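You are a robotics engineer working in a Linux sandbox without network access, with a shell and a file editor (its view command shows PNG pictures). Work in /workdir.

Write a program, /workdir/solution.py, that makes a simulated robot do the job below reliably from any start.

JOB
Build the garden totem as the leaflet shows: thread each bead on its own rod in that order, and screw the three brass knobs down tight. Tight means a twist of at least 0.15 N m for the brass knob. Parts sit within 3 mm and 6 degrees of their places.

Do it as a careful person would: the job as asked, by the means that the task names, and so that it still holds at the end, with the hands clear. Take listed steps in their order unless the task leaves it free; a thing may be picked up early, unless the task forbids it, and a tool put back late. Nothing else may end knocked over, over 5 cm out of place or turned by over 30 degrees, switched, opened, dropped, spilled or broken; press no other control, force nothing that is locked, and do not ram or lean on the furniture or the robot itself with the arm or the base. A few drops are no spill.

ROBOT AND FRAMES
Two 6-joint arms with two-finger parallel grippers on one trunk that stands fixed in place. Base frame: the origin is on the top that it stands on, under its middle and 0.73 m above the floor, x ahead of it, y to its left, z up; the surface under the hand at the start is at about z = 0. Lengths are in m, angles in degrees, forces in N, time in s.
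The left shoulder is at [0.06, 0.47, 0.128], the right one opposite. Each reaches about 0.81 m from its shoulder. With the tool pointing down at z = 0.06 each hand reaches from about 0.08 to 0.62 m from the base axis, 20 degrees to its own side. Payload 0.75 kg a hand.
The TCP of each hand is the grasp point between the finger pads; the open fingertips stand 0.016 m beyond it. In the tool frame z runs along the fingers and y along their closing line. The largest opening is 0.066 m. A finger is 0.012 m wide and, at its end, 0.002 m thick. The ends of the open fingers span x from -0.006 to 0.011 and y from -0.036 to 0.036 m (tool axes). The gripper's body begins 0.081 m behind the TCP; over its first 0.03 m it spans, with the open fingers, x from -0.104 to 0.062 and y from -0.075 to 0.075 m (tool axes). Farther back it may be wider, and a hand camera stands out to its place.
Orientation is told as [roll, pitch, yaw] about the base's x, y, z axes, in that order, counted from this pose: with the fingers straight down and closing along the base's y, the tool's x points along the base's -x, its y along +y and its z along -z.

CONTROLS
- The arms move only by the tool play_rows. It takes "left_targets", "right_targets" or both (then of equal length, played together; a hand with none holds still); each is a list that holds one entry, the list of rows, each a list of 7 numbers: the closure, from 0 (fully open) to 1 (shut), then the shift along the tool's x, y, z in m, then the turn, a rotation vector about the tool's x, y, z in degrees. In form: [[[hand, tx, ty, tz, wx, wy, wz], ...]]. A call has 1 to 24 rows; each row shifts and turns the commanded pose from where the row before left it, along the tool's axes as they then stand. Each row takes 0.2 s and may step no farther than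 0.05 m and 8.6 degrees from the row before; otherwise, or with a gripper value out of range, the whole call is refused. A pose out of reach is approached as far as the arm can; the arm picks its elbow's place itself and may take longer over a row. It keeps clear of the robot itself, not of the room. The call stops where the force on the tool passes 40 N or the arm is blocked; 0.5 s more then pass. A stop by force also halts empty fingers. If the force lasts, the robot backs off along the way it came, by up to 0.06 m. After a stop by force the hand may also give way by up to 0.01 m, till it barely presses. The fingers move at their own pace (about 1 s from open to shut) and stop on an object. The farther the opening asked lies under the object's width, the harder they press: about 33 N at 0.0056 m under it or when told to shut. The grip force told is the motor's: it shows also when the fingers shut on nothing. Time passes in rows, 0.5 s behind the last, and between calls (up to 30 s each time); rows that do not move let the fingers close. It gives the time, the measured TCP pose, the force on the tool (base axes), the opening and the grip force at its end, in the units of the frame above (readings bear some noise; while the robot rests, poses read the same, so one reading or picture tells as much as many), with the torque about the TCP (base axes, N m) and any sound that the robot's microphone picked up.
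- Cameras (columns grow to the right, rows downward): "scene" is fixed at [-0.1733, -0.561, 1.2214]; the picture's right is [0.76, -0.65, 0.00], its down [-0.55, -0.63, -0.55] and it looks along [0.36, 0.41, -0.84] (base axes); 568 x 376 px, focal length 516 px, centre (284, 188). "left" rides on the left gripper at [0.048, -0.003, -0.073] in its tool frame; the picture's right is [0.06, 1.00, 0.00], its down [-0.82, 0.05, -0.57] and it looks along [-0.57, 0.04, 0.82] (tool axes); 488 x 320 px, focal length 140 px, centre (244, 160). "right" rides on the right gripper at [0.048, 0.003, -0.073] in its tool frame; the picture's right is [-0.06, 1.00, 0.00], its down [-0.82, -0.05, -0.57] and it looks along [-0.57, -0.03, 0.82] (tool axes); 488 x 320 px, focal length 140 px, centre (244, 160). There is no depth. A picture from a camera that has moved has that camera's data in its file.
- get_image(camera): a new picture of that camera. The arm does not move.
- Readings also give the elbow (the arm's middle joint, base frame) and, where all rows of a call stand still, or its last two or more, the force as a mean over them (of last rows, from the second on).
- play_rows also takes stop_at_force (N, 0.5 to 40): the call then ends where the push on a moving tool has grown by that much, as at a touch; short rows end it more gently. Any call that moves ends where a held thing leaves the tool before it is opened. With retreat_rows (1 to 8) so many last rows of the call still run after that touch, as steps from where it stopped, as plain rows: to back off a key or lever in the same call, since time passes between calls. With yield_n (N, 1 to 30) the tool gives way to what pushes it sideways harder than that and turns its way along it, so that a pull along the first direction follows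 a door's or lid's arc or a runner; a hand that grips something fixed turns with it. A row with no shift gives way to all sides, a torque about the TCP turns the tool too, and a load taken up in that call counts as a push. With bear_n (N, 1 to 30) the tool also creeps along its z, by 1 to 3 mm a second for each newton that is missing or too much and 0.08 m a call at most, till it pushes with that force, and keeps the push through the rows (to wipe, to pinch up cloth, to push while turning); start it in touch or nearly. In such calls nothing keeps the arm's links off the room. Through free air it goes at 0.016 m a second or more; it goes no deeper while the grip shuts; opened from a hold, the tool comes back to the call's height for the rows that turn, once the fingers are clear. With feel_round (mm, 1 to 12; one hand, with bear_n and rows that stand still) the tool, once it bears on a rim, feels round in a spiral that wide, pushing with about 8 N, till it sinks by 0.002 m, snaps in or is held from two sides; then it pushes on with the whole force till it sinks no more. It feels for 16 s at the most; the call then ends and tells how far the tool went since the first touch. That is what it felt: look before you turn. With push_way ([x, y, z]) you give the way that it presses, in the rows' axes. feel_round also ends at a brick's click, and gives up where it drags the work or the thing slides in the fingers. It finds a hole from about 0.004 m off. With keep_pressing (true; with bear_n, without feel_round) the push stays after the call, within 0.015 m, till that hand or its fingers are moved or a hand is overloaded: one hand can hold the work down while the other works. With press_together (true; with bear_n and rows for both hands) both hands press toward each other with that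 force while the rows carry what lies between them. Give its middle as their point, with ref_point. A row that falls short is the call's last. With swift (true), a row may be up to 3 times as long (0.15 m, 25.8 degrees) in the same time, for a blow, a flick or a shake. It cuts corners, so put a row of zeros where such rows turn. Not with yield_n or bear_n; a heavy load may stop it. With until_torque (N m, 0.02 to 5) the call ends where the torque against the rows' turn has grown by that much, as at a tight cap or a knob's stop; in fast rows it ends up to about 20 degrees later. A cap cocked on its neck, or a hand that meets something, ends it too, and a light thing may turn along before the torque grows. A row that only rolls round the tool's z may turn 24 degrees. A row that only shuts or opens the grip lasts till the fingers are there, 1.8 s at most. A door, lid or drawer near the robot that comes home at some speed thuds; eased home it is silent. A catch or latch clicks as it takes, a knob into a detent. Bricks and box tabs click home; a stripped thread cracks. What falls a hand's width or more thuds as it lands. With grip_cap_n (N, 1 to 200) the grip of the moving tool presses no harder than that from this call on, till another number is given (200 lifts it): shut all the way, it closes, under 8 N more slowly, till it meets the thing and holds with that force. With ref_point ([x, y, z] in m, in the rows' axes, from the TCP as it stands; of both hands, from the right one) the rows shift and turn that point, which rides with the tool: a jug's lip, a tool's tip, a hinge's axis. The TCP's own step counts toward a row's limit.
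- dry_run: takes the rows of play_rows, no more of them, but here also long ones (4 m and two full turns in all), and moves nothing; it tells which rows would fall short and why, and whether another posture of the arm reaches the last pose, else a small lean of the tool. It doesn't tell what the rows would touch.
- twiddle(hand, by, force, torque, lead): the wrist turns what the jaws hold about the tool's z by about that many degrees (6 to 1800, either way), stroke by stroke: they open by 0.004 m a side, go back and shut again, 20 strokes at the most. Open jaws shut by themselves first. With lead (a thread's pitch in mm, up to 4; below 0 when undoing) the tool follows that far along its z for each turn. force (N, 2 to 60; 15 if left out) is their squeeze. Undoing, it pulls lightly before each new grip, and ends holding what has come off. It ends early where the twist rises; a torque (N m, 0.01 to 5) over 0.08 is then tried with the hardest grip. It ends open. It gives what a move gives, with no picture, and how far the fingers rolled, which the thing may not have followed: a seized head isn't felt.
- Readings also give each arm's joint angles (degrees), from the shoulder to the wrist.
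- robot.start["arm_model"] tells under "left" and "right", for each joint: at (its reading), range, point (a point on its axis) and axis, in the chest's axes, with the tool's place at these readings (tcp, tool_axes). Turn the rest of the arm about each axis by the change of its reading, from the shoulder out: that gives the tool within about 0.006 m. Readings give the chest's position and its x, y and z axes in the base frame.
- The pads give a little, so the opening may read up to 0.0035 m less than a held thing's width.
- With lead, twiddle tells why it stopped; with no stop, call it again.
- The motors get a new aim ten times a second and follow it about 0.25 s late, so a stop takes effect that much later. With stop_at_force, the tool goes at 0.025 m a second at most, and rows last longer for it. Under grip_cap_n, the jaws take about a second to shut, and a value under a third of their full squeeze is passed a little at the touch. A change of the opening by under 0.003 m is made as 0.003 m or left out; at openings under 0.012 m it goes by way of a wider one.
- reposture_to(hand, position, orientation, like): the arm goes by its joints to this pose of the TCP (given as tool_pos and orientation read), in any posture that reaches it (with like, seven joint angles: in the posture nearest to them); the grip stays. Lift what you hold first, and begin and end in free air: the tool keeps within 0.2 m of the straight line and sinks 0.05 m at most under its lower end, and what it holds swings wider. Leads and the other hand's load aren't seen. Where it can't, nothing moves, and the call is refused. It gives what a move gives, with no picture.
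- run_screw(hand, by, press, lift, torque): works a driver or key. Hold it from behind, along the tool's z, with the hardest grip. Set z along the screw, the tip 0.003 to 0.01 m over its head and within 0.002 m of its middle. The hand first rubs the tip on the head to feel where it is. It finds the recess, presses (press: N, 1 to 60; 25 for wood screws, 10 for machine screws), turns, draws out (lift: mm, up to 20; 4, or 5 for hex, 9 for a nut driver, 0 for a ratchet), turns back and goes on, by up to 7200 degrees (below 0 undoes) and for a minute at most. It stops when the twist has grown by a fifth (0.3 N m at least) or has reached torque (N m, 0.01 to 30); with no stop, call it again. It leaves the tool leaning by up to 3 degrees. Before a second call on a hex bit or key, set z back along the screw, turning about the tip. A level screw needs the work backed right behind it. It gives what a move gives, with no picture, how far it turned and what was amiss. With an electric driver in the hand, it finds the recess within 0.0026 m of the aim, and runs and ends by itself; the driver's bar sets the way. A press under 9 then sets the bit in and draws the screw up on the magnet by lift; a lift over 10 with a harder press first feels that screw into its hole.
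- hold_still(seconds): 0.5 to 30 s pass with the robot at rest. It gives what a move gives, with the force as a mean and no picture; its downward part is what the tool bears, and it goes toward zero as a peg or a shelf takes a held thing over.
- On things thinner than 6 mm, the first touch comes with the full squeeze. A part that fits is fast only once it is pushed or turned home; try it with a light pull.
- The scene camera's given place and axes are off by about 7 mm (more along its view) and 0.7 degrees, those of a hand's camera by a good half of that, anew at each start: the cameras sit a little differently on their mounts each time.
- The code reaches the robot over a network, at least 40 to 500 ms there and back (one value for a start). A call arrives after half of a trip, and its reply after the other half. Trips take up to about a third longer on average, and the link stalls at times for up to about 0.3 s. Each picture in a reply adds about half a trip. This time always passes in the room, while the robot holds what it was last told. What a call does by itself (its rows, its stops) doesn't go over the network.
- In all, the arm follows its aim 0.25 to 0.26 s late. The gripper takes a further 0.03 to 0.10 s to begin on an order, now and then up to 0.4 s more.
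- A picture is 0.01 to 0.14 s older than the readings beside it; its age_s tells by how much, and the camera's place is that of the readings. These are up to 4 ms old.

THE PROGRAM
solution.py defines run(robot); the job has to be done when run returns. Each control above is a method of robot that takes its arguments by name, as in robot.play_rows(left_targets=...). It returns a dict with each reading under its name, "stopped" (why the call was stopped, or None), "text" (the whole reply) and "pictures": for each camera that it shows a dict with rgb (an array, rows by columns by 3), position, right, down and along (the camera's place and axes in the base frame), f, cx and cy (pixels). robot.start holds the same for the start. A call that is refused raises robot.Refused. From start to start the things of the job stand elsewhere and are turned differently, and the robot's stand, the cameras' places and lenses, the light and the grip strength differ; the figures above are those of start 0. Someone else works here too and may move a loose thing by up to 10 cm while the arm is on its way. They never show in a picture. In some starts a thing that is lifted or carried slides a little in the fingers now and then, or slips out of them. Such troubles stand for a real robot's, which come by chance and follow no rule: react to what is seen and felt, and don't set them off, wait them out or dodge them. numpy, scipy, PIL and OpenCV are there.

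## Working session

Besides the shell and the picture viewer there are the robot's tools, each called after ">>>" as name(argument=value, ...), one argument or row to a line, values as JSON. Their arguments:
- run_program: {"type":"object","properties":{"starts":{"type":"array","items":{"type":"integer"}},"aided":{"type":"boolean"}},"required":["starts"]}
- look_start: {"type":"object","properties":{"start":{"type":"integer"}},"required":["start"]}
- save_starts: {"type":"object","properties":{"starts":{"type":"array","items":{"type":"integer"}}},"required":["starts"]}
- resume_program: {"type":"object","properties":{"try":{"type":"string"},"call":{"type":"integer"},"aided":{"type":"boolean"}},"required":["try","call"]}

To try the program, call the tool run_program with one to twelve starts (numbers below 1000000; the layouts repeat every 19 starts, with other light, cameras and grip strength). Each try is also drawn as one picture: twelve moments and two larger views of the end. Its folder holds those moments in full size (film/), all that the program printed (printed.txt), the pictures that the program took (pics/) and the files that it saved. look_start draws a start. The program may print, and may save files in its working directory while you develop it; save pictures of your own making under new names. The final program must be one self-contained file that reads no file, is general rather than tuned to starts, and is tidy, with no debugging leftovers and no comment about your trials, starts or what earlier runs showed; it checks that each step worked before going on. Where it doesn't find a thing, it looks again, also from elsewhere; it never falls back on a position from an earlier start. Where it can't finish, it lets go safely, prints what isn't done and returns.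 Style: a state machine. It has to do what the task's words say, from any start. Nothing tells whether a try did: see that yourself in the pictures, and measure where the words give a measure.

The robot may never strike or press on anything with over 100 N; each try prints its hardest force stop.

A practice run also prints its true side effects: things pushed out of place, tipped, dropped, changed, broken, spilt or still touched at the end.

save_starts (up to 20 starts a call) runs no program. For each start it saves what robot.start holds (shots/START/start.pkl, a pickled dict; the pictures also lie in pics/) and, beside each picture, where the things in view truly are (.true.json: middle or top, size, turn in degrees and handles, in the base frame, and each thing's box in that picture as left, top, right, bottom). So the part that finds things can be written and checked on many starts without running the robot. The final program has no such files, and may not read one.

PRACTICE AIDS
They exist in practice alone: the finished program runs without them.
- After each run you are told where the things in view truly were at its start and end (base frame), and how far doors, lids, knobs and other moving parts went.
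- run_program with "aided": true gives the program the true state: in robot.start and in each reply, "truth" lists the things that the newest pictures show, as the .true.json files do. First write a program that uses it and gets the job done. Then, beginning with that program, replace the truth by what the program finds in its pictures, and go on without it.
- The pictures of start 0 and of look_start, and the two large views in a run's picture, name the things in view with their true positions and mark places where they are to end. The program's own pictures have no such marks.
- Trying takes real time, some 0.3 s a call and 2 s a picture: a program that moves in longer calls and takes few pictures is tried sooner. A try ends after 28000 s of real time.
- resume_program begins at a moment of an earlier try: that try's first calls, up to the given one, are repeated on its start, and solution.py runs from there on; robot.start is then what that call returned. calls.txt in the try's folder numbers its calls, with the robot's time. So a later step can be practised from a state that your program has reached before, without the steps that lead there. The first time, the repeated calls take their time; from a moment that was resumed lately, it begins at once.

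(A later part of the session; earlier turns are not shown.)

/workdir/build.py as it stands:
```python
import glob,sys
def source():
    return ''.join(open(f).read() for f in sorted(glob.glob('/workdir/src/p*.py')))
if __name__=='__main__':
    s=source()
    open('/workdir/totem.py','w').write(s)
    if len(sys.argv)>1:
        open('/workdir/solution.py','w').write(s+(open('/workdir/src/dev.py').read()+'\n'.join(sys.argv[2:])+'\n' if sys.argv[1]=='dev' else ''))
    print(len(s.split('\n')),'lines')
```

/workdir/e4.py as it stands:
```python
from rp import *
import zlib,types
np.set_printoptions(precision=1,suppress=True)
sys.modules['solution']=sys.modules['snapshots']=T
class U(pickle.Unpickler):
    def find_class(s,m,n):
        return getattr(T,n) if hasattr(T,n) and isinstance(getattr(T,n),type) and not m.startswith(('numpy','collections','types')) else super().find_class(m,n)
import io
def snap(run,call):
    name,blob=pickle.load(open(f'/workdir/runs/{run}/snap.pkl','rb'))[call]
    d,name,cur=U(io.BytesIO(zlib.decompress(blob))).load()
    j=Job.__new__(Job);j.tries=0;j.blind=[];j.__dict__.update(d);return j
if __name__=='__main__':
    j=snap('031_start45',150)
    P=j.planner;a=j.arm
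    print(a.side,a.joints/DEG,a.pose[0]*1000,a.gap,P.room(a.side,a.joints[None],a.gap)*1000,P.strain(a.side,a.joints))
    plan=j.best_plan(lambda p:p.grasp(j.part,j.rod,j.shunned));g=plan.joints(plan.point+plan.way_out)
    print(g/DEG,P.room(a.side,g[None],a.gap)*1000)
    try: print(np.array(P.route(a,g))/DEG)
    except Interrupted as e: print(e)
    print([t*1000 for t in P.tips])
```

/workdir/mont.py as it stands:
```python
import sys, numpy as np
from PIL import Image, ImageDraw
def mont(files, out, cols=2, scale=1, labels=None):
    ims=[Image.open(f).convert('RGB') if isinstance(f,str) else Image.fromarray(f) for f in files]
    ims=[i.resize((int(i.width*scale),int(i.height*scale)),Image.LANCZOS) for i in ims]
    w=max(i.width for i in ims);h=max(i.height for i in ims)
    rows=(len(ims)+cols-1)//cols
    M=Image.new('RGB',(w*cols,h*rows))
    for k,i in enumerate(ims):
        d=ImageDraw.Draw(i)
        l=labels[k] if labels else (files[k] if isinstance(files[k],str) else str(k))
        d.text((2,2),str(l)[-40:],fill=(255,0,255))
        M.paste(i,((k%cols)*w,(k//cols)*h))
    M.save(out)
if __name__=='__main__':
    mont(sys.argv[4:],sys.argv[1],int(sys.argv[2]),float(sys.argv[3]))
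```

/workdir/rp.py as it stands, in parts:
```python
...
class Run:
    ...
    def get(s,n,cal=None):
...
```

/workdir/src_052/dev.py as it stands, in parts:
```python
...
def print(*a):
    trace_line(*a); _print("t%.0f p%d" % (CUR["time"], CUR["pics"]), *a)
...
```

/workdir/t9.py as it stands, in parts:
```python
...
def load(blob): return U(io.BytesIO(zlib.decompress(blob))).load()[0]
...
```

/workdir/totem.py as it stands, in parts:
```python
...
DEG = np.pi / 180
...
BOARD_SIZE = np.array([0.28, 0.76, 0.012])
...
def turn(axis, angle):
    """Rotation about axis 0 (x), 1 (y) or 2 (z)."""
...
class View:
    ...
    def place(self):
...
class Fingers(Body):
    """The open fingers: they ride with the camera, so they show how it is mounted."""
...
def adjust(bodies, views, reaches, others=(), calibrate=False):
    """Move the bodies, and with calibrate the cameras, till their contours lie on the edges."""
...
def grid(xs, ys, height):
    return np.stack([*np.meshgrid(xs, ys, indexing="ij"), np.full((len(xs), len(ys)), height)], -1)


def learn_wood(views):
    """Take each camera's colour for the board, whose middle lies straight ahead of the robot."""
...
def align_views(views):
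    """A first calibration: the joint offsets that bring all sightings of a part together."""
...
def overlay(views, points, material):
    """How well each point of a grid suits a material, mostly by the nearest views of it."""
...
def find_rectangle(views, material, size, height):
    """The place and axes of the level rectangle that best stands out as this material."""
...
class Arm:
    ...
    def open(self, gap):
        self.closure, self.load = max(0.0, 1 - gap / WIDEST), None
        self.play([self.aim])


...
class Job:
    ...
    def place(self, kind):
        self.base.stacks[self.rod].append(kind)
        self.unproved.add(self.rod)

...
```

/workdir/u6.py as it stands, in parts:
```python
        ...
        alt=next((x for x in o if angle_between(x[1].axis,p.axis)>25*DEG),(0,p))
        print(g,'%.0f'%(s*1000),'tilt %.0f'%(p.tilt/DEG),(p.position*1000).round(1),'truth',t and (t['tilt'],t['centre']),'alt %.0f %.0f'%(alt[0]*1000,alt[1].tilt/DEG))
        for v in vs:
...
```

```bash
cd /workdir; awk '/t5[6-9][0-9] |t6[0-9][0-9] /{f=1} /t7[0-9][0-9] /{f=0} f' runs/052_start87/trace.txt | cut -c1-150 | head -70; echo; grep -n "no way" runs/052_start86/trace.txt | head -3; awk '/ t1[45][0-9][0-9] /{f=1} / t16[2-9][0-9] /{f=0} f' runs/052_start86/trace.txt | grep -v "move\|centre" | cut -c1-150 | tail -60
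```

```text
verify t562 c249 p69 cpu29 rod 2 white disc #1
     follow_base True 0.54 [-0.2 -0.4 0.8] [-0.3 -0.4  1. ]
     topmost 0.60 [0.3 0. 0.7]
approach t566 c251 p70 cpu29 rod 0 brown tapered #1
     best_plan right cost 3.6 lean 35 slant 35 rod False at [ 132.4 -318.9  11.3] gap 61
     follow_part True 0.51 [-0.2 1.9 -0.3] at [ 132.2 -317.  11. ]
grasp t584 c257 p71 cpu29 rod 0 brown tapered #1
     move [0.1 2.6 0.1]
     centre [-0.2 0.2 -1.7]
     move [-0.4 1.1 0.6]
inspect t596 c262 p71 cpu29 rod 0 brown tapered #1
     fit_load 0.34 [3.2 0.1 5. ] tilt -34 (was [1.6 0. 9. ] -34) gap 42.0
     best_plan right cost 2.3 lean 34 slant 34 rod True at [179.5 -35.1 101.7] gap 52
aim t596 c263 p72 cpu29 rod 0 brown tapered #1
     fit_load 0.43 [3.3 0.1 5.1] tilt -34 (was [3.2 0.1 5. ] -34) gap 42.0
     follow_base True 0.69 [0.7 1.9 0.3] [ 0.1 -0.2 -0.4]
     follow_rod True 0.24 [ 0.3 0.2 -0. ] tip [180.1 -33. 162.3]
     best_plan right cost 2.2 lean 35 slant 34 rod True at [180.3 -33. 100.9] gap 52
thread t604 c266 p73 cpu29 rod 0 brown tapered #1
     move [0.3 1.4 0.2]
     centre [-0.3 -0.2 2.9]
     move [0.5 3.4 6.3]
    ! 630.3 [] stopped in row 4 (right hand): it sank and bears again, or is held from two sides; the commanded pose is now t
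     feel_down [ 0.7  6.7 -10.3]
release t630 c273 p73 cpu30 rod 0 brown tapered #1
     move [ 1.6 6.8 14.6]
     move [1.7 0.1 9. ]
verify t638 c276 p73 cpu30 rod 0 brown tapered #1
     follow_base True 0.24 [-0.9 -1.5 0.3] [ 0.9 -0.1  0.5]
     topmost 0.10 None
     follow_base True 0.24 [1.1 0.5 0.8] [ 0.1  0.  -0. ]
     topmost 0.00 None
     follow_base True 0.51 [-1.3 -0.6 1.3] [ 0.3 -0.2 -0.3]
     topmost 0.00 None
     follow_base True 0.24 [0.8 0.3 0.5] [0.2 0.1 0.1]
     review found; last brown tapered [198.6 12.  53.5]
examine t654 c284 p76 cpu33 rod 0 brown tapered #2
     recognise True 0.32 [197.4  9.9 54.3] tilt 0
approach t678 c292 p78 cpu34 rod 0 brown tapered #2
     best_plan none
approach: there is no way to grasp the part
recover t678 c292 p78 cpu34 rod 0 brown tapered #2
examine t681 c294 p78 cpu34 rod 0 brown tapered #3
     recognise True 0.44 [197.2 10.2 54.8] tilt 0
approach t690 c299 p80 cpu35 rod 0 brown tapered #3
     best_plan none
approach: there is no way to grasp the part
recover t690 c299 p80 cpu35 rod 0 brown tapered #3
examine t695 c301 p80 cpu35 rod 0 brown tapered #4
     recognise True 0.38 [197.2 10.1 54.3] tilt 0

940:approach: there is no way to grasp the part
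946:approach: there is no way to grasp the part
952:approach: there is no way to grasp the part
     follow_part True 0.46 [-4.4 -0.1 -0.4] at [ 376.7 -378.7  21.5]
grasp t1426 c694 p142 cpu64 rod 2 brass knob #4
inspect t1438 c699 p142 cpu64 rod 2 brass knob #4
     fit_load 0.75 [-5.2 -0. 20. ] tilt 0 (was [ 0.5 -0.  7.9] 0) gap 23.9
     best_plan right cost 3.0 lean 0 slant 0 rod False at [ 380. -380.  23.5] gap 35
put_down t1438 c700 p143 cpu65 rod 2 brass knob #4
     fit_load 0.80 [-5.2 -0.1 19.8] tilt 0 (was [-5.2 -0. 20. ] 0) gap 23.9
examine t1448 c705 p144 cpu67 rod 2 brass knob #5
     recognise True 0.25 [ 380.2 -377.  22. ] tilt 0
approach t1456 c710 p146 cpu68 rod 2 brass knob #5
     best_plan right cost 4.7 lean 0 slant 0 rod False at [ 380.2 -377.  22. ] gap 43
     follow_part True 0.45 [-4.9 0.6 -0.6] at [ 375.3 -376.3  21.5]
grasp t1462 c713 p147 cpu69 rod 2 brass knob #5
inspect t1473 c717 p147 cpu69 rod 2 brass knob #5
     fit_load 0.67 [-5.9 0.2 18.3] tilt 0 (was [-0.6 0.  7.4] 0) gap 23.0
     best_plan right cost 3.0 lean 1 slant 1 rod False at [ 380. -380.  23.5] gap 35
put_down t1473 c718 p148 cpu70 rod 2 brass knob #5
     fit_load 0.71 [-5.9 0.1 18.4] tilt 0 (was [-5.9 0.2 18.3] 0) gap 23.0
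examine t1484 c723 p149 cpu73 rod 2 brass knob #6
     recognise True 0.25 [ 381.3 -380.4  21.6] tilt 0
approach t1491 c728 p151 cpu73 rod 2 brass knob #6
     best_plan right cost 5.0 lean 35 slant 35 rod False at [ 381.3 -380.4  21.6] gap 43
     follow_part True 0.53 [ 2.2 -0.4 -0.6] at [ 383.5 -380.8  21. ]
grasp t1498 c731 p152 cpu75 rod 2 brass knob #6
inspect t1513 c738 p152 cpu75 rod 2 brass knob #6
     fit_load 0.81 [-4.9 0. 18.9] tilt 36 (was [0.2 0. 8.3] 36) gap 23.9
     best_plan right cost 3.0 lean 36 slant 36 rod False at [ 380. -380.  23.5] gap 35
put_down t1513 c739 p153 cpu75 rod 2 brass knob #6
     fit_load 0.85 [-4.9 0.1 18.9] tilt 36 (was [-4.9 0. 18.9] 36) gap 23.9
examine t1523 c744 p154 cpu77 rod 2 brass knob #7
     recognise True 0.31 [ 380.7 -379.1  22. ] tilt 0
approach t1531 c749 p156 cpu78 rod 2 brass knob #7
     best_plan right cost 5.7 lean 0 slant 0 rod False at [ 380.7 -379.1  22. ] gap 43
     follow_part True 0.30 [-3.3 0.2 -0.6] at [ 377.5 -379.  21.3]
grasp t1536 c752 p157 cpu79 rod 2 brass knob #7
inspect t1547 c756 p157 cpu79 rod 2 brass knob #7
     fit_load 0.69 [-5.1 0.1 18.8] tilt 0 (was [-0.5 -0.  7.1] 0) gap 23.9
     best_plan right cost 3.0 lean 1 slant 1 rod False at [ 380. -380.  23.5] gap 35
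put_down t1547 c757 p158 cpu80 rod 2 brass knob #7
     fit_load 0.73 [-5.1 -0. 18.7] tilt 0 (was [-5.1 0.1 18.8] 0) gap 23.9
examine t1558 c762 p159 cpu82 rod 2 brass knob #8
     recognise True 0.28 [ 379.5 -381.4  21.6] tilt 0
approach t1564 c767 p161 cpu82 rod 2 brass knob #8
     best_plan right cost 5.8 lean 21 slant 21 rod False at [ 379.5 -381.4  21.6] gap 43
     follow_part True 0.41 [-6.8 -1.7 -0.2] at [ 372.7 -383.1  21.4]
grasp t1570 c770 p162 cpu84 rod 2 brass knob #8
    ! 1579.3 [] stopped in row 3 (right hand): the held thing left the tool; the commanded pose is now the measured one
grasp: stopped in row 3 (right hand): the held thing left the tool; the commanded pose is now the measured one
recover t1579 c774 p162 cpu84 rod 2 brass knob #8
examine t1583 c776 p162 cpu84 rod 2 brass knob #9
     recognise True 0.59 [528.1 -85.6 11.1] tilt 126
approach t1593 c782 p164 cpu84 rod 2 brass knob #9
     best_plan right cost 9.6 lean 14 slant 140 rod False at [528.1 -85.6 11.1] gap 43
     follow_part True 0.60 [ 0.7 -0.5 -0.5] at [528.8 -86.  10.6]
grasp t1600 c785 p165 cpu85 rod 2 brass knob #9
inspect t1614 c792 p165 cpu85 rod 2 brass knob #9
     fit_load 0.62 [0.7 0.1 6.4] tilt 135 (was [ 0.7 -0. 10.5] 135) gap 24.4
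     best_plan right cost 6.7 lean 35 slant 135 rod False at [ 420. -380.  25.2] gap 35
put_down t1614 c793 p166 cpu85 rod 2 brass knob #9
     fit_load 0.55 [0.7 0.2 6.5] tilt 135 (was [0.7 0.1 6.4] 135) gap 24.4
```

```bash
cd /workdir; grep -n "rod 2 brass knob #1" runs/052_start86/trace.txt | head -3; awk '/rod 2 brass knob #1/{f=1} / t1426 /{f=0} f' runs/052_start86/trace.txt | grep -v "move\|centre" | cut -c1-150 | head -50; echo ...; sed -n '900,946p' runs/052_start86/trace.txt | grep -v "move\|centre" | cut -c1-150; cat crop.py | head -30
```

```text
590:examine t1286 c622 p124 cpu49 rod 2 brass knob #1
592:approach t1298 c627 p126 cpu50 rod 2 brass knob #1
595:grasp t1314 c633 p127 cpu51 rod 2 brass knob #1
examine t1286 c622 p124 cpu49 rod 2 brass knob #1
     recognise True 0.71 [498.4  4.4 22. ] tilt 0
approach t1298 c627 p126 cpu50 rod 2 brass knob #1
     best_plan right cost 4.2 lean 21 slant 21 rod False at [498.4  4.4 22. ] gap 43
     follow_part True 0.83 [ 1.1 1.2 -0.1] at [499.5  5.6 21.9]
grasp t1314 c633 p127 cpu51 rod 2 brass knob #1
inspect t1328 c640 p127 cpu51 rod 2 brass knob #1
     fit_load 0.67 [1.3 0. 7.3] tilt 20 (was [1.3 0. 7.7] 20) gap 24.4
     best_plan right cost 3.2 lean 20 slant 20 rod False at [ 380. -380.  24.5] gap 35
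put_down t1328 c641 p128 cpu51 rod 2 brass knob #1
     fit_load 0.67 [1.3 0. 7.3] tilt 20 (was [1.3 0. 7.3] 20) gap 24.4
examine t1344 c647 p129 cpu53 rod 2 brass knob #2
     recognise True 0.31 [ 381.2 -378.7  22.2] tilt 0
approach t1350 c652 p131 cpu54 rod 2 brass knob #2
     best_plan right cost 0.5 lean 0 slant 0 rod False at [ 381.2 -378.7  22.2] gap 43
     follow_part True 0.37 [-4.4 -0.1 -0.5] at [ 376.8 -378.8  21.7]
grasp t1354 c655 p132 cpu54 rod 2 brass knob #2
inspect t1368 c661 p132 cpu54 rod 2 brass knob #2
     fit_load 0.67 [-6.6 0.2 19.4] tilt 1 (was [-0.7 0.  7.7] 1) gap 23.0
     best_plan right cost 3.0 lean 1 slant 1 rod False at [ 380. -380.  23.5] gap 35
put_down t1368 c662 p133 cpu54 rod 2 brass knob #2
     fit_load 0.74 [-6.6 0.1 19.4] tilt 1 (was [-6.6 0.2 19.4] 1) gap 23.0
examine t1378 c667 p134 cpu57 rod 2 brass knob #3
     recognise True 0.27 [ 379.5 -381.3  21.9] tilt 0
approach t1385 c672 p136 cpu57 rod 2 brass knob #3
     best_plan right cost 1.9 lean 0 slant 0 rod False at [ 379.5 -381.3  21.9] gap 43
     follow_part True 0.25 [-3.9 0.1 -0.6] at [ 375.6 -381.2  21.3]
grasp t1391 c675 p137 cpu59 rod 2 brass knob #3
inspect t1403 c680 p137 cpu59 rod 2 brass knob #3
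     fit_load 0.65 [-6.  0.1 19.2] tilt 1 (was [-0.7 0.  7.6] 1) gap 23.2
     best_plan right cost 3.0 lean 1 slant 1 rod False at [ 380. -380.  23.5] gap 35
put_down t1403 c681 p138 cpu59 rod 2 brass knob #3
     fit_load 0.72 [-6.  0.1 19.2] tilt 1 (was [-6.  0.1 19.2] 1) gap 23.2
examine t1413 c686 p139 cpu62 rod 2 brass knob #4
     recognise True 0.33 [ 381.1 -378.6  21.9] tilt 0
approach t1420 c691 p141 cpu62 rod 2 brass knob #4
     best_plan right cost 2.8 lean 0 slant 0 rod False at [ 381.1 -378.6  21.9] gap 43
     follow_part True 0.46 [-4.4 -0.1 -0.4] at [ 376.7 -378.7  21.5]
examine t1633 c799 p167 cpu85 rod 2 brass knob #10
     recognise True 0.78 [ 423.8 -385.6  13.5] tilt 96
approach t1639 c804 p169 cpu85 rod 2 brass knob #10
     best_plan right cost 9.7 lean 2 slant 98 rod False at [ 423.8 -385.6  13.5] gap 35
     follow_part True 0.85 [-0.2 0.3 -1. ] at [ 423.6 -385.4  12.6]
grasp t1645 c807 p170 cpu87 rod 2 brass knob #10
inspect t1657 c813 p170 cpu87 rod 2 brass knob #10
     fit_load 0.76 [-0.6 0. 10.9] tilt 99 (was [-0.6 -0. 11.5] 99) gap 24.4
     best_plan right cost 6.5 lean 24 slant 99 rod False at [ 380. -380.  27.3] gap 35
put_down t1657 c814 p171 cpu88 rod 2 brass knob #10
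     fit_load 0.81 [-0.6 -0. 11.1] tilt 99 (was [-0.6 0. 10.9] 99) gap 24.4
examine t1668 c819 p172 cpu88 rod 1 brass knob #1
...
screw t2017 c1005 p206 cpu98 rod 1 brass knob #7
     roll 294 -> 148 twist 0.06 gap 24.2
regrip t2023 c1007 p206 cpu98 rod 1 brass knob #7
     topmost 0.39 [-0.8 -0.2 1.6]
screw t2036 c1016 p207 cpu98 rod 1 brass knob #7
     roll 295 -> 148 twist 0.06 gap 24.2
regrip t2042 c1018 p207 cpu98 rod 1 brass knob #7
     topmost 0.46 [0.2 0.3 0.8]
screw t2052 c1024 p208 cpu98 rod 1 brass knob #7
    ! 2057.0 [] stopped in row 19 (left hand): the torque grew by the amount asked; the commanded pose is now the measured one
     roll 297 -> 77 twist -0.12 gap 23.9
regrip t2058 c1026 p208 cpu98 rod 1 brass knob #7
     topmost 0.46 [-0.3 0.3 0.1]
tighten t2072 c1036 p209 cpu98 rod 1 brass knob #7
     roll 5 -> -145 twist 0.16 gap 23.9
     roll 5 -> -140 twist 0.17 gap 24.2
     roll 5 -> -135 twist 0.21 gap 23.9
     roll 5 -> -130 twist 0.21 gap 23.9
     roll 5 -> -125 twist 0.23 gap 23.9
     roll 5 -> -120 twist 0.24 gap 23.9
search t2080 c1044 p209 cpu98 rod 2 brass knob #11
     follow_base True 0.53 [-2.7 1.3 0.2] [-0.1  0.1 -0.9]
     follow_base True 0.49 [0. 0.2 0.5] [-0.2  0.1 -0. ]
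     review found; last brass knob [ 327.6 -385.3  12.8]
examine t2153 c1087 p229 cpu102 rod 2 brass knob #12
     recognise True 0.67 [ 328.2 -384.  11.3] tilt 88
approach t2162 c1092 p231 cpu103 rod 2 brass knob #12
     best_plan none
approach: there is no way to grasp the part
recover t2162 c1092 p231 cpu103 rod 2 brass knob #12
examine t2166 c1094 p231 cpu103 rod 2 brass knob #13
     recognise True 0.69 [ 328.6 -383.4  11.6] tilt 91
approach t2171 c1099 p233 cpu103 rod 2 brass knob #13
     best_plan none
approach: there is no way to grasp the part
import sys,glob,numpy as np
from PIL import Image
from mont import mont
def pic(run,n):
    fs=sorted((f for f in glob.glob(f'/workdir/runs/{run}/pics/*.png')),key=lambda f:(int(f.split('/')[-1].split('_')[0]),f))
    fs=[f for f in fs if not f.split('/')[-1].startswith('000_')]
    return fs[n-1]
if __name__=='__main__':
    out,cols,scale=sys.argv[1],int(sys.argv[2]),float(sys.argv[3]); box=eval(sys.argv[4])
    ims=[];labels=[]
    for a in sys.argv[5:]:
        run,ns=a.split(':')
        for n in ns.split(','):
            im=Image.open(pic(run,int(n))).convert('RGB'); ims.append(np.array(im.crop(box) if box else im)); labels.append(run[4:]+' p'+n)
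    mont(ims,out,cols,scale,labels)
```

```bash
cd /workdir; python crop.py o.png 4 2 "(130,40,360,260)" 052_start86:129,130,131,132,133,134,135,136,137,138,230,231; ls runs/052_start86; cat runs/052_start86/printed.txt | tail -12
```

```text
calls.txt
film
film.png
log.pkl
pics
printed.txt
snap.pkl
solution.py
trace.txt
t1237 p121 regrip: the knob does not show on its rod
t1579 p162     ! 1579.3 [] stopped in row 3 (right hand): the held thing left the tool; the commanded pose is now the measured one
t1579 p162 grasp: stopped in row 3 (right hand): the held thing left the tool; the commanded pose is now the measured one
t1767 p183 catch_thread: the knob has not caught the thread
t1794 p186 catch_thread: the knob has not caught the thread
t1817 p189 catch_thread: the knob has not caught the thread
t2162 p231 approach: there is no way to grasp the part
t2171 p233 approach: there is no way to grasp the part
t2180 p235 approach: there is no way to grasp the part
t2188 p237 approach: there is no way to grasp the part
t2240 p242 Not done: rod 3 from the left lacks all from the brass knob on.
t2240 p242 END t2240 c1138 p242 cpu106 {0, 1} [6, 7, 5] grip 32.6
```

View /workdir/o.png

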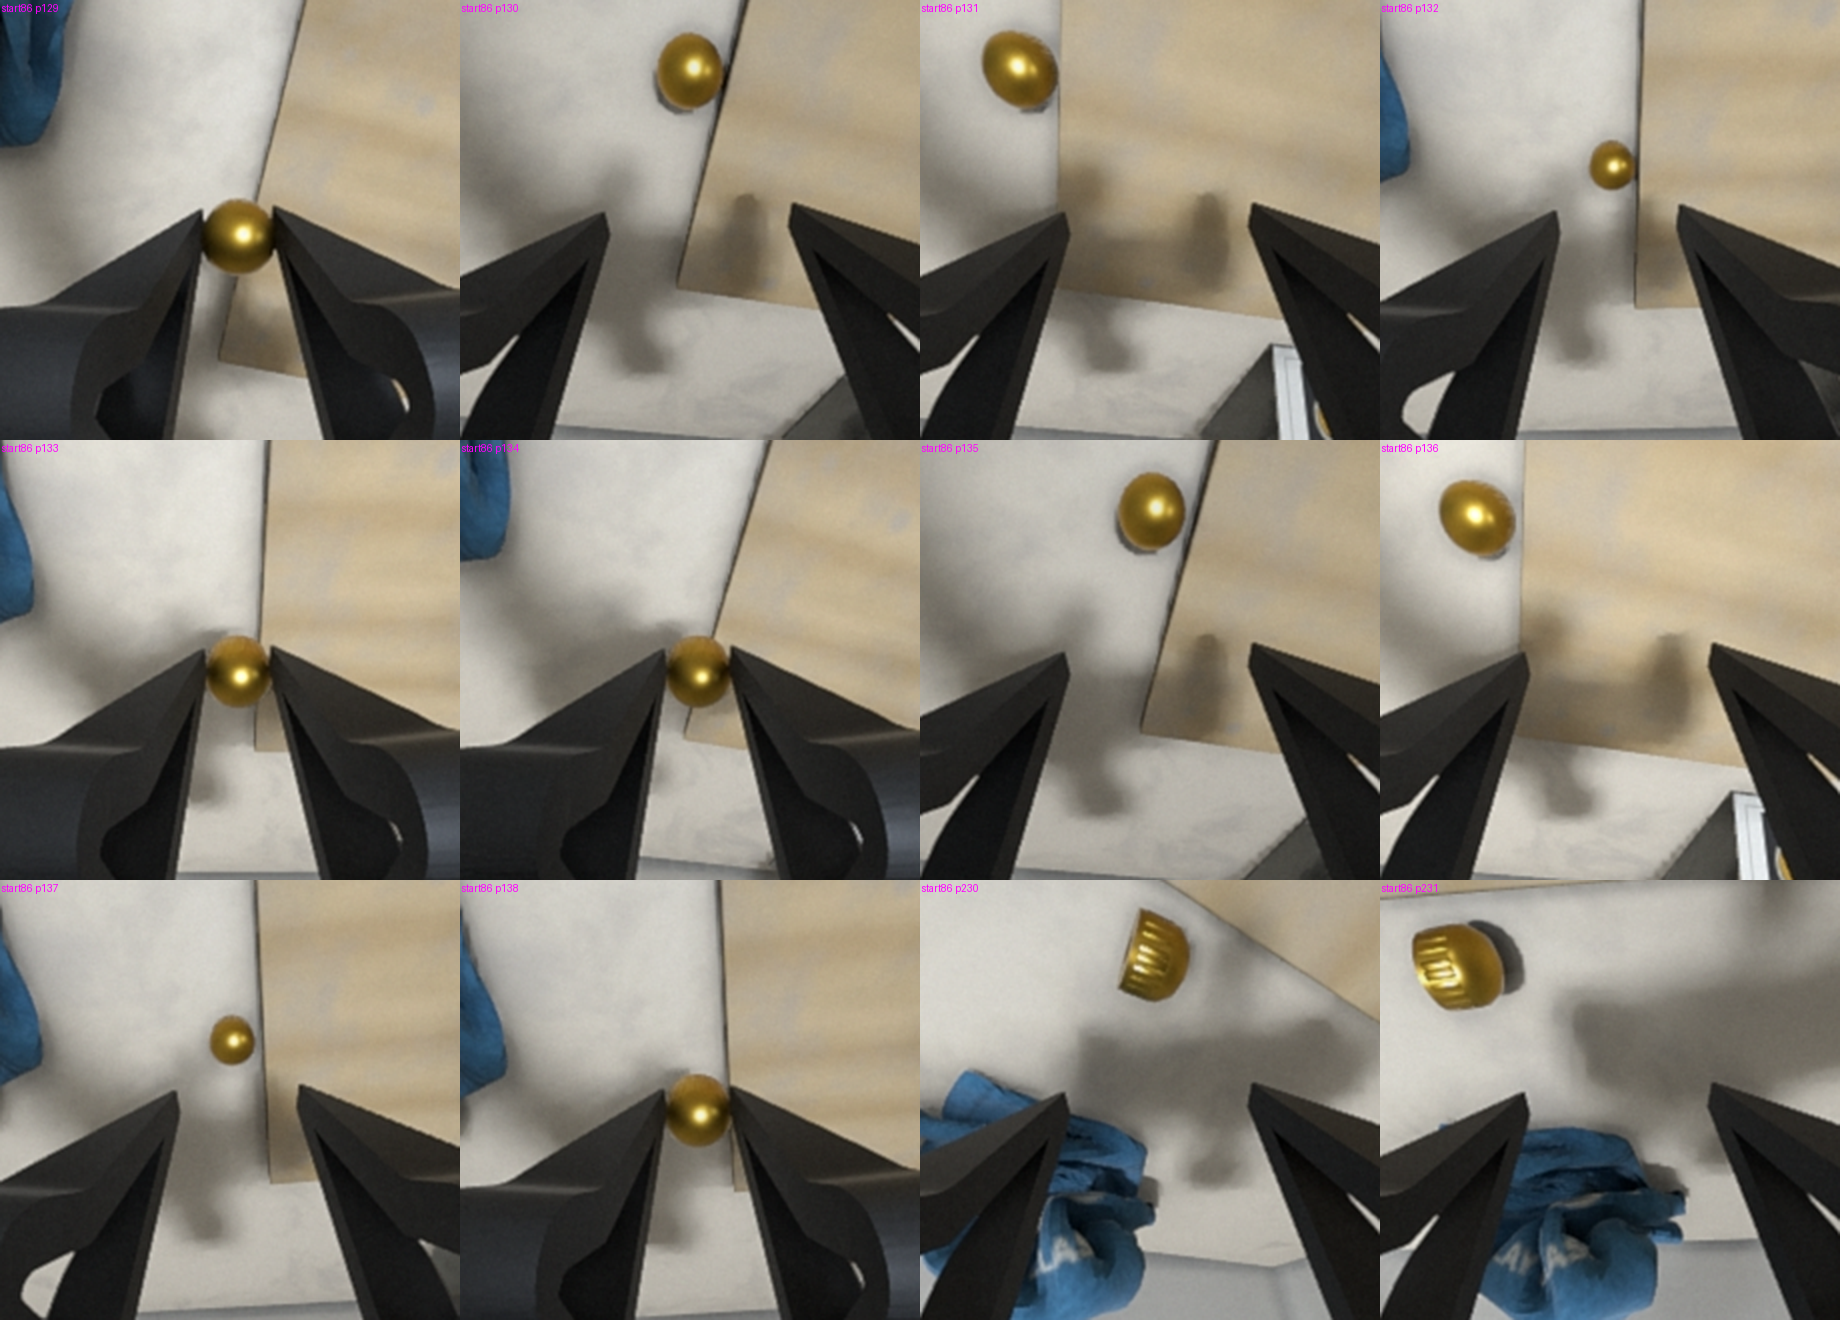

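```bash
cd /workdir; cat > h1.py <<'EOF'
from e4 import *
import glob,json
for d in sorted(glob.glob('runs/05[12]_start*')):
    run=d.split('/')[1]
    try:
        S=pickle.load(open(f'{d}/snap.pkl','rb'))
    except Exception as e: print(run,e); continue
    ks=sorted(S)
    out=[]
    for k in (ks[0],ks[-1]):
        j=snap(run,k); b=j.scene.board
        out.append("%s %.1f"%(b.position[:2]*1000,np.arctan2(b.axes[1,0],b.axes[0,0])/DEG))
    print(run,out, 'leaflet',j.scene.leaflet.position[:2]*1000)
print(BOARD_SIZE)
EOF
python h1.py; grep -n "BOARD_SIZE" src/p2_vision.py; grep -n "class Board" -A28 src/p2_vision.py; ls shots | head -30; python - <<'EOF'
import json,glob
for f in sorted(glob.glob('/workdir/shots/*/pics/*scene*.true.json'))[:3]:
    t=json.load(open(f)); print(f, [ (x['name'] if 'name' in x else x) for x in (t if isinstance(t,list) else t.get('things',t))][:30])
EOF
```

```text
051_start57 ['[346.3  15.2] -0.2', '[346.3  15.2] -0.2'] leaflet [532.9  19.3]
051_start63 ['[345.3  14.3] 0.4', '[345.3  14.3] 0.4'] leaflet [531.8  21. ]
051_start66 ['[350.2  14.8] 0.2', '[350.2  14.8] 0.2'] leaflet [536.5  17.9]
051_start67 ['[359.4  14.3] -0.0', '[359.4  14.3] -0.0'] leaflet [544.6  17.1]
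051_start68 ['[299.3  11. ] -0.1', '[298.6  11.2] -0.2'] leaflet [482.5  11.5]
051_start69 ['[348.5  63.2] -0.4', '[348.5  63.2] -0.4'] leaflet [521.   37.7]
051_start70 ['[345.9  17.4] 0.2', '[345.9  17.4] 0.2'] leaflet [526.4  39.3]
051_start71 ['[349.6  64.4] 0.0', '[349.6  64.4] 0.0'] leaflet [525.2 119.9]
051_start72 ['[347.8  19.2] 0.9', '[347.8  19.2] 0.9'] leaflet [533.3  24.1]
051_start73 ['[350.9  10.5] -0.2', '[350.9  10.5] -0.2'] leaflet [538.4  18.2]
051_start74 ['[347.5  61.6] -0.7', '[347.5  61.6] -0.7'] leaflet [535.6  40.1]
051_start75 ['[348.5  15.8] 0.2', '[348.5  15.8] 0.2'] leaflet [533.8  19.6]
052_start76 ['[346.6  15.6] -0.3', '[346.6  15.6] -0.3'] leaflet [532.2  19. ]
052_start77 ['[344.2  12.4] -0.7', '[344.2  12.4] -0.7'] leaflet [527.5  15.1]
052_start78 ['[352.2  14.2] -0.2', '[352.2  14.2] -0.2'] leaflet [539.1  15.9]
052_start79 ['[350.4  11.3] -0.4', '[350.4  11.3] -0.4'] leaflet [533.1  12. ]
052_start80 ['[352.6  18.8] 0.6', '[352.6  18.8] 0.6'] leaflet [539.3  22.8]
052_start81 ['[354.7  17.4] 0.3', '[354.7  17.4] 0.3'] leaflet [534.6  47.4]
052_start82 ['[346.6 -49.5] 0.4', '[346.6 -49.5] 0.4'] leaflet [532.   18.5]
052_start83 ['[300.6  13.3] -0.1', '[301.1  13.5] -0.1'] leaflet [488.8  -2.7]
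052_start84 ['[351.4  69.5] 0.6', '[351.4  69.5] 0.6'] leaflet [538.4  73.1]
052_start85 ['[350.   13.3] 0.2', '[350.   13.3] 0.2'] leaflet [536.6  17. ]
052_start86 ['[359.  -38.7] 0.1', '[359.  -38.7] 0.1'] leaflet [544.5  17.4]
052_start87 ['[300.   11.3] -0.2', '[299.6  12. ] -0.1'] leaflet [483.8  12.2]
[0.3 0.8 0. ]
247:    SIZE, POINTS = BOARD_SIZE, box_points(BOARD_SIZE)
292:        return Base(np.r_[self.position[:2], BOARD_SIZE[2] + BASE_SIZE[2]],
246:class Board(Slab):
247-    SIZE, POINTS = BOARD_SIZE, box_points(BOARD_SIZE)
248-
249-    def contours(self, view):
250-        return [Contour(self.world(self.POINTS), 0.0, "wood")]
251-
252-
253-class Leaflet(Body):
254-    """The sheet on its stand: x runs up it from the middle of its foot, z points off its face."""
255-    PANEL = box_points([0.072, 0.174, 0]) + [0.042, -0.106, 0]
256-    SHEET = box_points(SHEET_SIZE) + [SHEET_SIZE[0] / 2, 0, 0]
257-
258-    def contours(self, view):
259-        return [Contour(self.world(self.PANEL), 0.0, "dark"),
260-                Contour(self.world(self.SHEET), 0.0, trust=0.3)]
261-
262-
263-class Base(Slab):
264-    """The totem's base with its rods; stacks holds the kinds that each rod bears."""
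265-    SIZE, POINTS = BASE_SIZE, box_points(BASE_SIZE)
266-
267-    def __init__(self, position, axes, stacks):
268-        super().__init__(position, axes, [0.05, 0.05, 0.001, 0.4 * DEG, 0.4 * DEG, 0.1])
269-        self.stacks = [list(stack) for stack in stacks]
270-
271-    def on_rod(self, rod, height):
272-        return self.world(np.array([0, ROD_PLACES[rod], height]))
273-
274-    def tip(self, rod):
0
1
10
11
12
13
14
15
16
17
18
2
3
4
5
6
7
8
9
/workdir/shots/0/pics/000_scene.true.json ['totem base', 'disc bead', 'round bead', 'tapered bead', 'disc bead', 'barrel bead', 'barrel bead', 'disc bead', 'round bead', 'tapered bead', 'disc bead', 'round bead', 'round bead', 'disc bead', 'tapered bead', 'barrel bead']
/workdir/shots/1/pics/000_scene.true.json ['totem base', 'disc bead', 'round bead', 'tapered bead', 'disc bead', 'barrel bead', 'barrel bead', 'disc bead', 'round bead', 'tapered bead', 'disc bead', 'round bead', 'round bead', 'disc bead', 'tapered bead', 'barrel bead']
/workdir/shots/10/pics/000_scene.true.json ['totem base', 'disc bead', 'round bead', 'tapered bead', 'disc bead', 'barrel bead', 'barrel bead', 'disc bead', 'round bead', 'tapered bead', 'disc bead', 'round bead', 'round bead', 'disc bead', 'tapered bead', 'barrel bead']
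```

```bash
cd /workdir; cat rp.py; sed -n 1,60p src/p2_vision.py; sed -n 225,252p src/p2_vision.py
```

```text
from dev import *
import glob,json
from PIL import Image
class Run:
    def __init__(s,name):
        s.dir=glob.glob(f'/workdir/runs/{name}*')[0];s.log=pickle.load(open(s.dir+'/log.pkl','rb'))
        s.files=[f for f in sorted(glob.glob(s.dir+'/pics/*.png'),key=lambda f:int(os.path.basename(f).split('_')[0])) if not os.path.basename(f).startswith('000')]
        s.files=s.files[-len(s.log):]
    def get(s,n,cal=None):
        n-=s.log[0]['n']-1;e=s.log[n-1];d=pickle.loads(e['blob']);c=Calibration.__new__(Calibration);c.side=e['side']
        j,m,c.wood,c.camera_position,c.camera_axes=(pickle.loads(s.log[cal-1]['blob']) if cal else d)['cal'][c.side]
        c.joints=Unknown(np.array([0.9,0.6,0.7,2.3,1.5,2.3])*DEG);c.mount=Unknown([0.004]*3+[0.4*DEG]*3);c.joints.value=j;c.mount.value=m
        def P(t):
            if t is None: return None
            p=Part(t[0],t[1]);p.axes=t[2];return p
        pic=dict(e['picture'],rgb=np.array(Image.open(s.files[n-1]).convert('RGB')))
        v=View(c,pic,e['gap'],P(d['load']));v.entry=e;S=None
        if 'base' in d:
            S=Scene.__new__(Scene);S.board=Board(*d['board'][1:]);S.leaflet=Leaflet(*d['leaflet'][1:]);S.base=Base(*d['base'][1:],d['stacks'])
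            S.base.stacks=d['stacks'];S.loose=[P(t) for t in d['loose']];S.mistakes=[]
            S.part=min(S.loose,key=lambda p:np.linalg.norm(p.position-d['part'][1]),default=None) if d['part'] else None
        return v,S
    def where(s,*states): return [e['n'] for e in s.log if e['state'] in states]
def room(load,v):
    p=Part(load.kind,v.from_tool(load.position),v.tool_axes@load.axis);p.held=True;p.frame=v.tool_axes;return p


# ---------------------------------------------------------------------------------------------
# Pictures, and fitting known solids to the edges in them
# ---------------------------------------------------------------------------------------------

def ramp(value, low, high):
    return np.clip((value - low) / (high - low), 0, 1)


# How well a colour suits a material, from its log redness, yellowness and lightness against wood.
MATERIALS = {
    "green": lambda r, y, light: ramp(-r, 0.12, 0.3) * ramp(0.6 * y - r, 0.1, 0.3),
    "blue": lambda r, y, light: ramp(-y, 0.28, 0.5),
    "brown": lambda r, y, light: ramp(r - 0.5 * y, 0.05, 0.15) * ramp(r, 0, 0.1),
    "yellow": lambda r, y, light: ramp(y, 0.15, 0.4),
    "brass": lambda r, y, light: ramp(y, 0.12, 0.35),
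    "white": lambda r, y, light: (ramp(-r - y, 0.08, 0.2) * ramp(light, -0.7, -0.3)
                                  * ramp(-np.hypot(r, y), -0.42, -0.3)),
    "wood": lambda r, y, light: ramp(r + y, -0.17, -0.07) * ramp(-np.hypot(r, y), -0.22, -0.12),
    "slate": lambda r, y, light: (ramp(-r - y, 0.1, 0.25) * ramp(-light, -0.1, 0.15)
                                  * ramp(-np.hypot(r, y), -0.5, -0.38)),
    "dark": lambda r, y, light: ramp(-light, 0.2, 1.1),
    "shade": lambda r, y, light: -2 * light,
}

# Two edges of a finger that meet its tip, as the hand camera sees them; y counts from the pad.
FINGER_EDGES = np.array([[0.0150, 0.0139, -0.015], [0.0084, 0.0007, 0.016],
                         [-0.0016, 0.0006, 0.016], [-0.0141, 0.0035, -0.025]])
FINGER_ROOT = np.array([[0.019, 0.025, -0.036], [0.019, 0.09, -0.04], [0.02, 0.09, -0.07],
                        [-0.028, 0.005, -0.07]])


class Unknown:
    """Six numbers that a fit may change; each is held to zero by its spread."""

    def __init__(self, spread):
        self.loosen(spread)

    def loosen(self, spread):
        self.spread, self.value = np.array(spread, float), np.zeros(6)

    def shift(self, step):
        self.value = self.value + step


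class Calibration:
    """How one arm's joints and its camera differ from what the readings say."""

    def __init__(self, side, picture, position, axes):
        self.side = side
        self.camera_position = (picture["position"] - position) @ axes
        self.camera_axes = axes.T @ picture_axes(picture)
        self.joints = Unknown(np.array([0.9, 0.6, 0.7, 2.3, 1.5, 2.3]) * DEG)
        self.mount = Unknown([0.004] * 3 + [0.4 * DEG] * 3)
        self.wood = np.log([150.0, 129.0, 104.0])


def picture_axes(picture):
    return np.stack([picture["right"], picture["down"], picture["along"]], 1)
    run = np.linspace(-0.5, 0.5, 12)
    ring = [(u, v) for w in run for u, v in ((w, 0.5), (w, -0.5), (0.5, w), (-0.5, w))]
    return np.array([(u, v, drop) for u, v in ring for drop in (0, -1)]) * size


class Slab(Body):
    """A flat box of the size SIZE, placed by the middle of its top."""
    SIZE = None

    def inside(self, points):
        """How far inside its edge these points lie, seen from above."""
        x, y, _ = np.moveaxis(abs(self.local(points)), -1, 0)
        return np.minimum(self.SIZE[0] / 2 - x, self.SIZE[1] / 2 - y)

    def distance(self, points):
        return np.maximum(-self.inside(points), points[..., 2] - self.position[2])

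    def ground(self, points):
        return np.where(self.inside(points) > 0, self.position[2], 0.0)


class Board(Slab):
    SIZE, POINTS = BOARD_SIZE, box_points(BOARD_SIZE)

    def contours(self, view):
        return [Contour(self.world(self.POINTS), 0.0, "wood")]
```

```bash
cd /workdir; python build.py >/dev/null; cat > h2.py <<'EOF'
from rp import *
from mont import mont
from multiprocessing import Pool
def views_of(run):
    R=Run(run); vs=[];cal={}
    for n in range(1,21):
        v,_=R.get(n,cal=21); c=cal.setdefault(v.calibration.side,v.calibration); v.calibration=c; vs.append(v)
    return R,vs
def one(run):
    R,vs=views_of(run)
    cell=0.005
    points = grid(np.arange(0.05, 0.62, cell), np.arange(-0.55, 0.55, cell), BOARD_SIZE[2])
    s=overlay(vs,points,'wood')
    p,a=find_rectangle(vs,'wood',BOARD_SIZE,BOARD_SIZE[2])
    return np.repeat((s[::-1,::-1]*255).astype(np.uint8)[...,None],3,2),run+' %.0f %.0f'%(p[0]*1000,p[1]*1000)
if __name__=='__main__':
    r=Pool(4).map(one,['051_start69','051_start71','051_start74','052_start82','052_start84','052_start86','052_start85','052_start87'])
    mont([x[0] for x in r],'o.png',4,2,[x[1] for x in r])
EOF
nproc; time python h2.py; grep -n "BOARD_SIZE =" src/*.py
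```

```text
2
src/p1_geometry.py:33:BOARD_SIZE = np.array([0.28, 0.76, 0.012])
real	0m2.484s
user	0m4.062s
sys	0m0.396s
```

View /workdir/o.png

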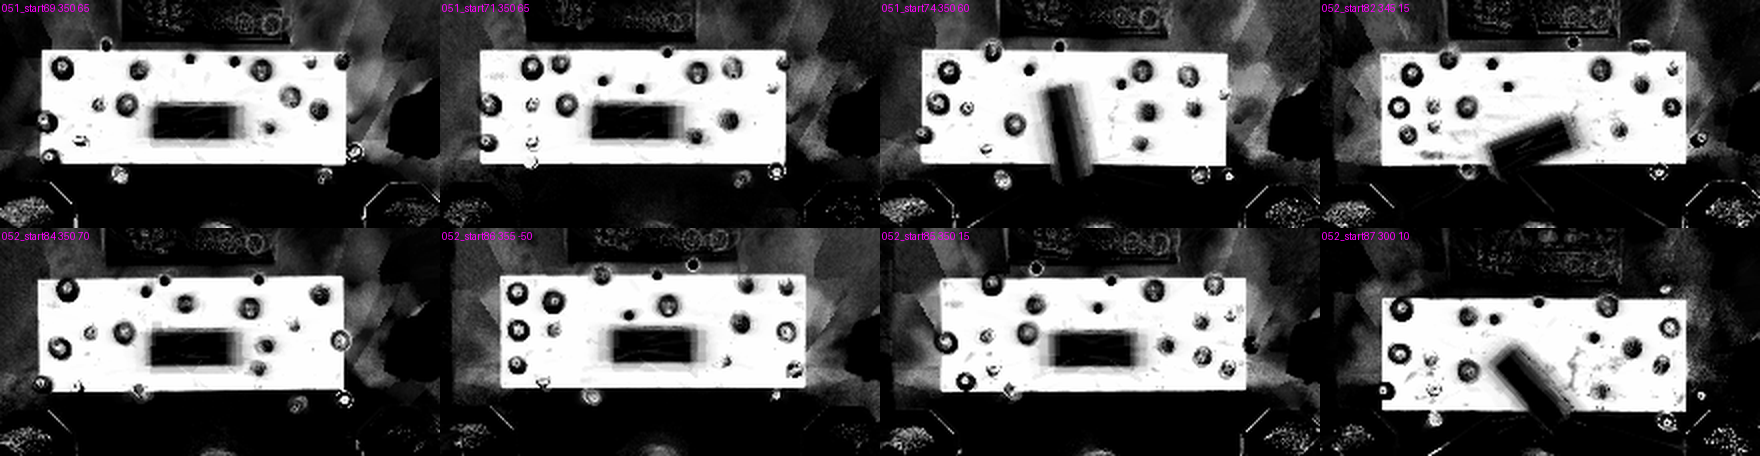

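```bash
cd /workdir; cat > h2.py <<'EOF'
from rp import *
from multiprocessing import Pool
import totem
def views_of(run,cal):
    R=Run(run); vs=[];C={}
    for n in range(1,21):
        v,_=R.get(n,cal=cal); c=C.setdefault(v.calibration.side,v.calibration); v.calibration=c; vs.append(v)
    return R,vs
def fr(suits,points,size,rimw):
    cell=0.005
    span = np.arange(-int(size[1] / cell * 0.7), int(size[1] / cell * 0.7) + 1) * cell
    best=[]
    for yaw in np.arange(-6, 7, 4) * DEG:
        outside = (abs(grid(span, span, 0) @ turn(2, yaw)) - size / 2)[..., :2].max(-1)
        inner, rim = outside < 0, (outside >= 0) & (outside < rimw)
        kernel = (inner / inner.sum() - rim / rim.sum()).astype(np.float32)
        match = cv2.filter2D(suits, -1, kernel, borderType=cv2.BORDER_REPLICATE)
        best.append((match.max(), yaw, match.argmax(),match))
    m, yaw, i,M = max(best,key=lambda b:b[0])
    p=points.reshape(-1, 3)[i]
    far=abs(points[...,1]-p[1])>0.025
    return "(%.0f %.0f m%.3f)"%(p[0]*1000,p[1]*1000,m-max(b[3][far].max() for b in best))
def one(run):
    try:
        R,vs=views_of(run,1)
        learn_wood(vs)
        adjust([Fingers(np.zeros(3))], vs[::2], (20, 10, 5), calibrate=True)
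        for v in vs: v.place()
        align_views(vs)
    except Exception as e: return run+str(e)
    cell=0.005
    points = grid(np.arange(0.05, 0.62, cell), np.arange(-0.55, 0.55, cell), BOARD_SIZE[2])
    s=overlay(vs,points,'wood')
    return run+' '+' '.join(fr(x,points,BOARD_SIZE,w) for x,w in((s,.025),(s**3,.025),(s**6,.025),(s**3,.015)))
if __name__=='__main__':
    for r in Pool(2).imap(one,[d.split('/')[1] for d in sorted(glob.glob('runs/05[12]_start*'))]): print(r)
EOF
time python h2.py
```

```text
051_start57 (350 20 m0.038) (350 20 m0.079) (350 20 m0.089) (350 20 m0.066)
051_start63 (350 15 m0.018) (350 15 m0.078) (350 15 m0.087) (350 15 m0.048)
051_start66 (350 15 m0.049) (355 15 m0.082) (355 15 m0.092) (355 15 m0.069)
051_start67 (355 15 m0.008) (355 15 m0.058) (355 15 m0.070) (355 15 m0.044)
051_start68 (300 10 m0.045) (300 10 m0.087) (300 10 m0.093) (305 10 m0.079)
051_start69 (350 65 m0.068) (350 65 m0.083) (345 65 m0.081) (345 65 m0.072)
051_start70 (350 20 m0.026) (350 20 m0.090) (345 20 m0.103) (350 20 m0.076)
051_start71 (350 65 m0.072) (350 65 m0.086) (350 65 m0.080) (345 65 m0.079)
051_start72 (350 20 m0.062) (350 20 m0.085) (350 20 m0.086) (350 20 m0.078)
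051_start73 (350 10 m0.009) (350 15 m0.061) (350 15 m0.073) (350 15 m0.040)
051_start74 (350 65 m0.061) (350 65 m0.079) (350 65 m0.078) (350 65 m0.062)
051_start75 (350 20 m0.018) (350 15 m0.074) (350 15 m0.084) (350 15 m0.063)
052_start76 (350 20 m0.041) (350 20 m0.078) (350 20 m0.087) (350 20 m0.062)
052_start77 (345 15 m0.046) (345 15 m0.089) (345 15 m0.095) (345 15 m0.078)
052_start78 (355 15 m0.047) (355 15 m0.092) (355 15 m0.096) (360 15 m0.077)
052_start79 (350 15 m0.069) (350 15 m0.112) (350 15 m0.112) (350 15 m0.098)
052_start80 (355 20 m0.009) (355 20 m0.061) (355 20 m0.075) (355 20 m0.049)
052_start81 (355 20 m0.028) (355 20 m0.081) (355 20 m0.089) (355 20 m0.067)
052_start82 (350 -60 m0.006) (350 15 m0.062) (350 15 m0.080) (350 15 m0.030)
052_start83 (305 15 m0.038) (305 15 m0.075) (305 15 m0.085) (305 15 m0.068)
052_start84 (350 70 m0.080) (350 70 m0.099) (350 70 m0.101) (350 70 m0.081)
052_start85 (350 15 m0.036) (355 15 m0.080) (355 15 m0.090) (355 15 m0.071)
052_start86 (355 -50 m0.001) (355 15 m0.051) (355 15 m0.063) (355 15 m0.036)
052_start87 (300 10 m0.048) (300 10 m0.084) (300 10 m0.086) (300 10 m0.070)
real	0m9.997s
user	0m18.782s
sys	0m0.426s
```

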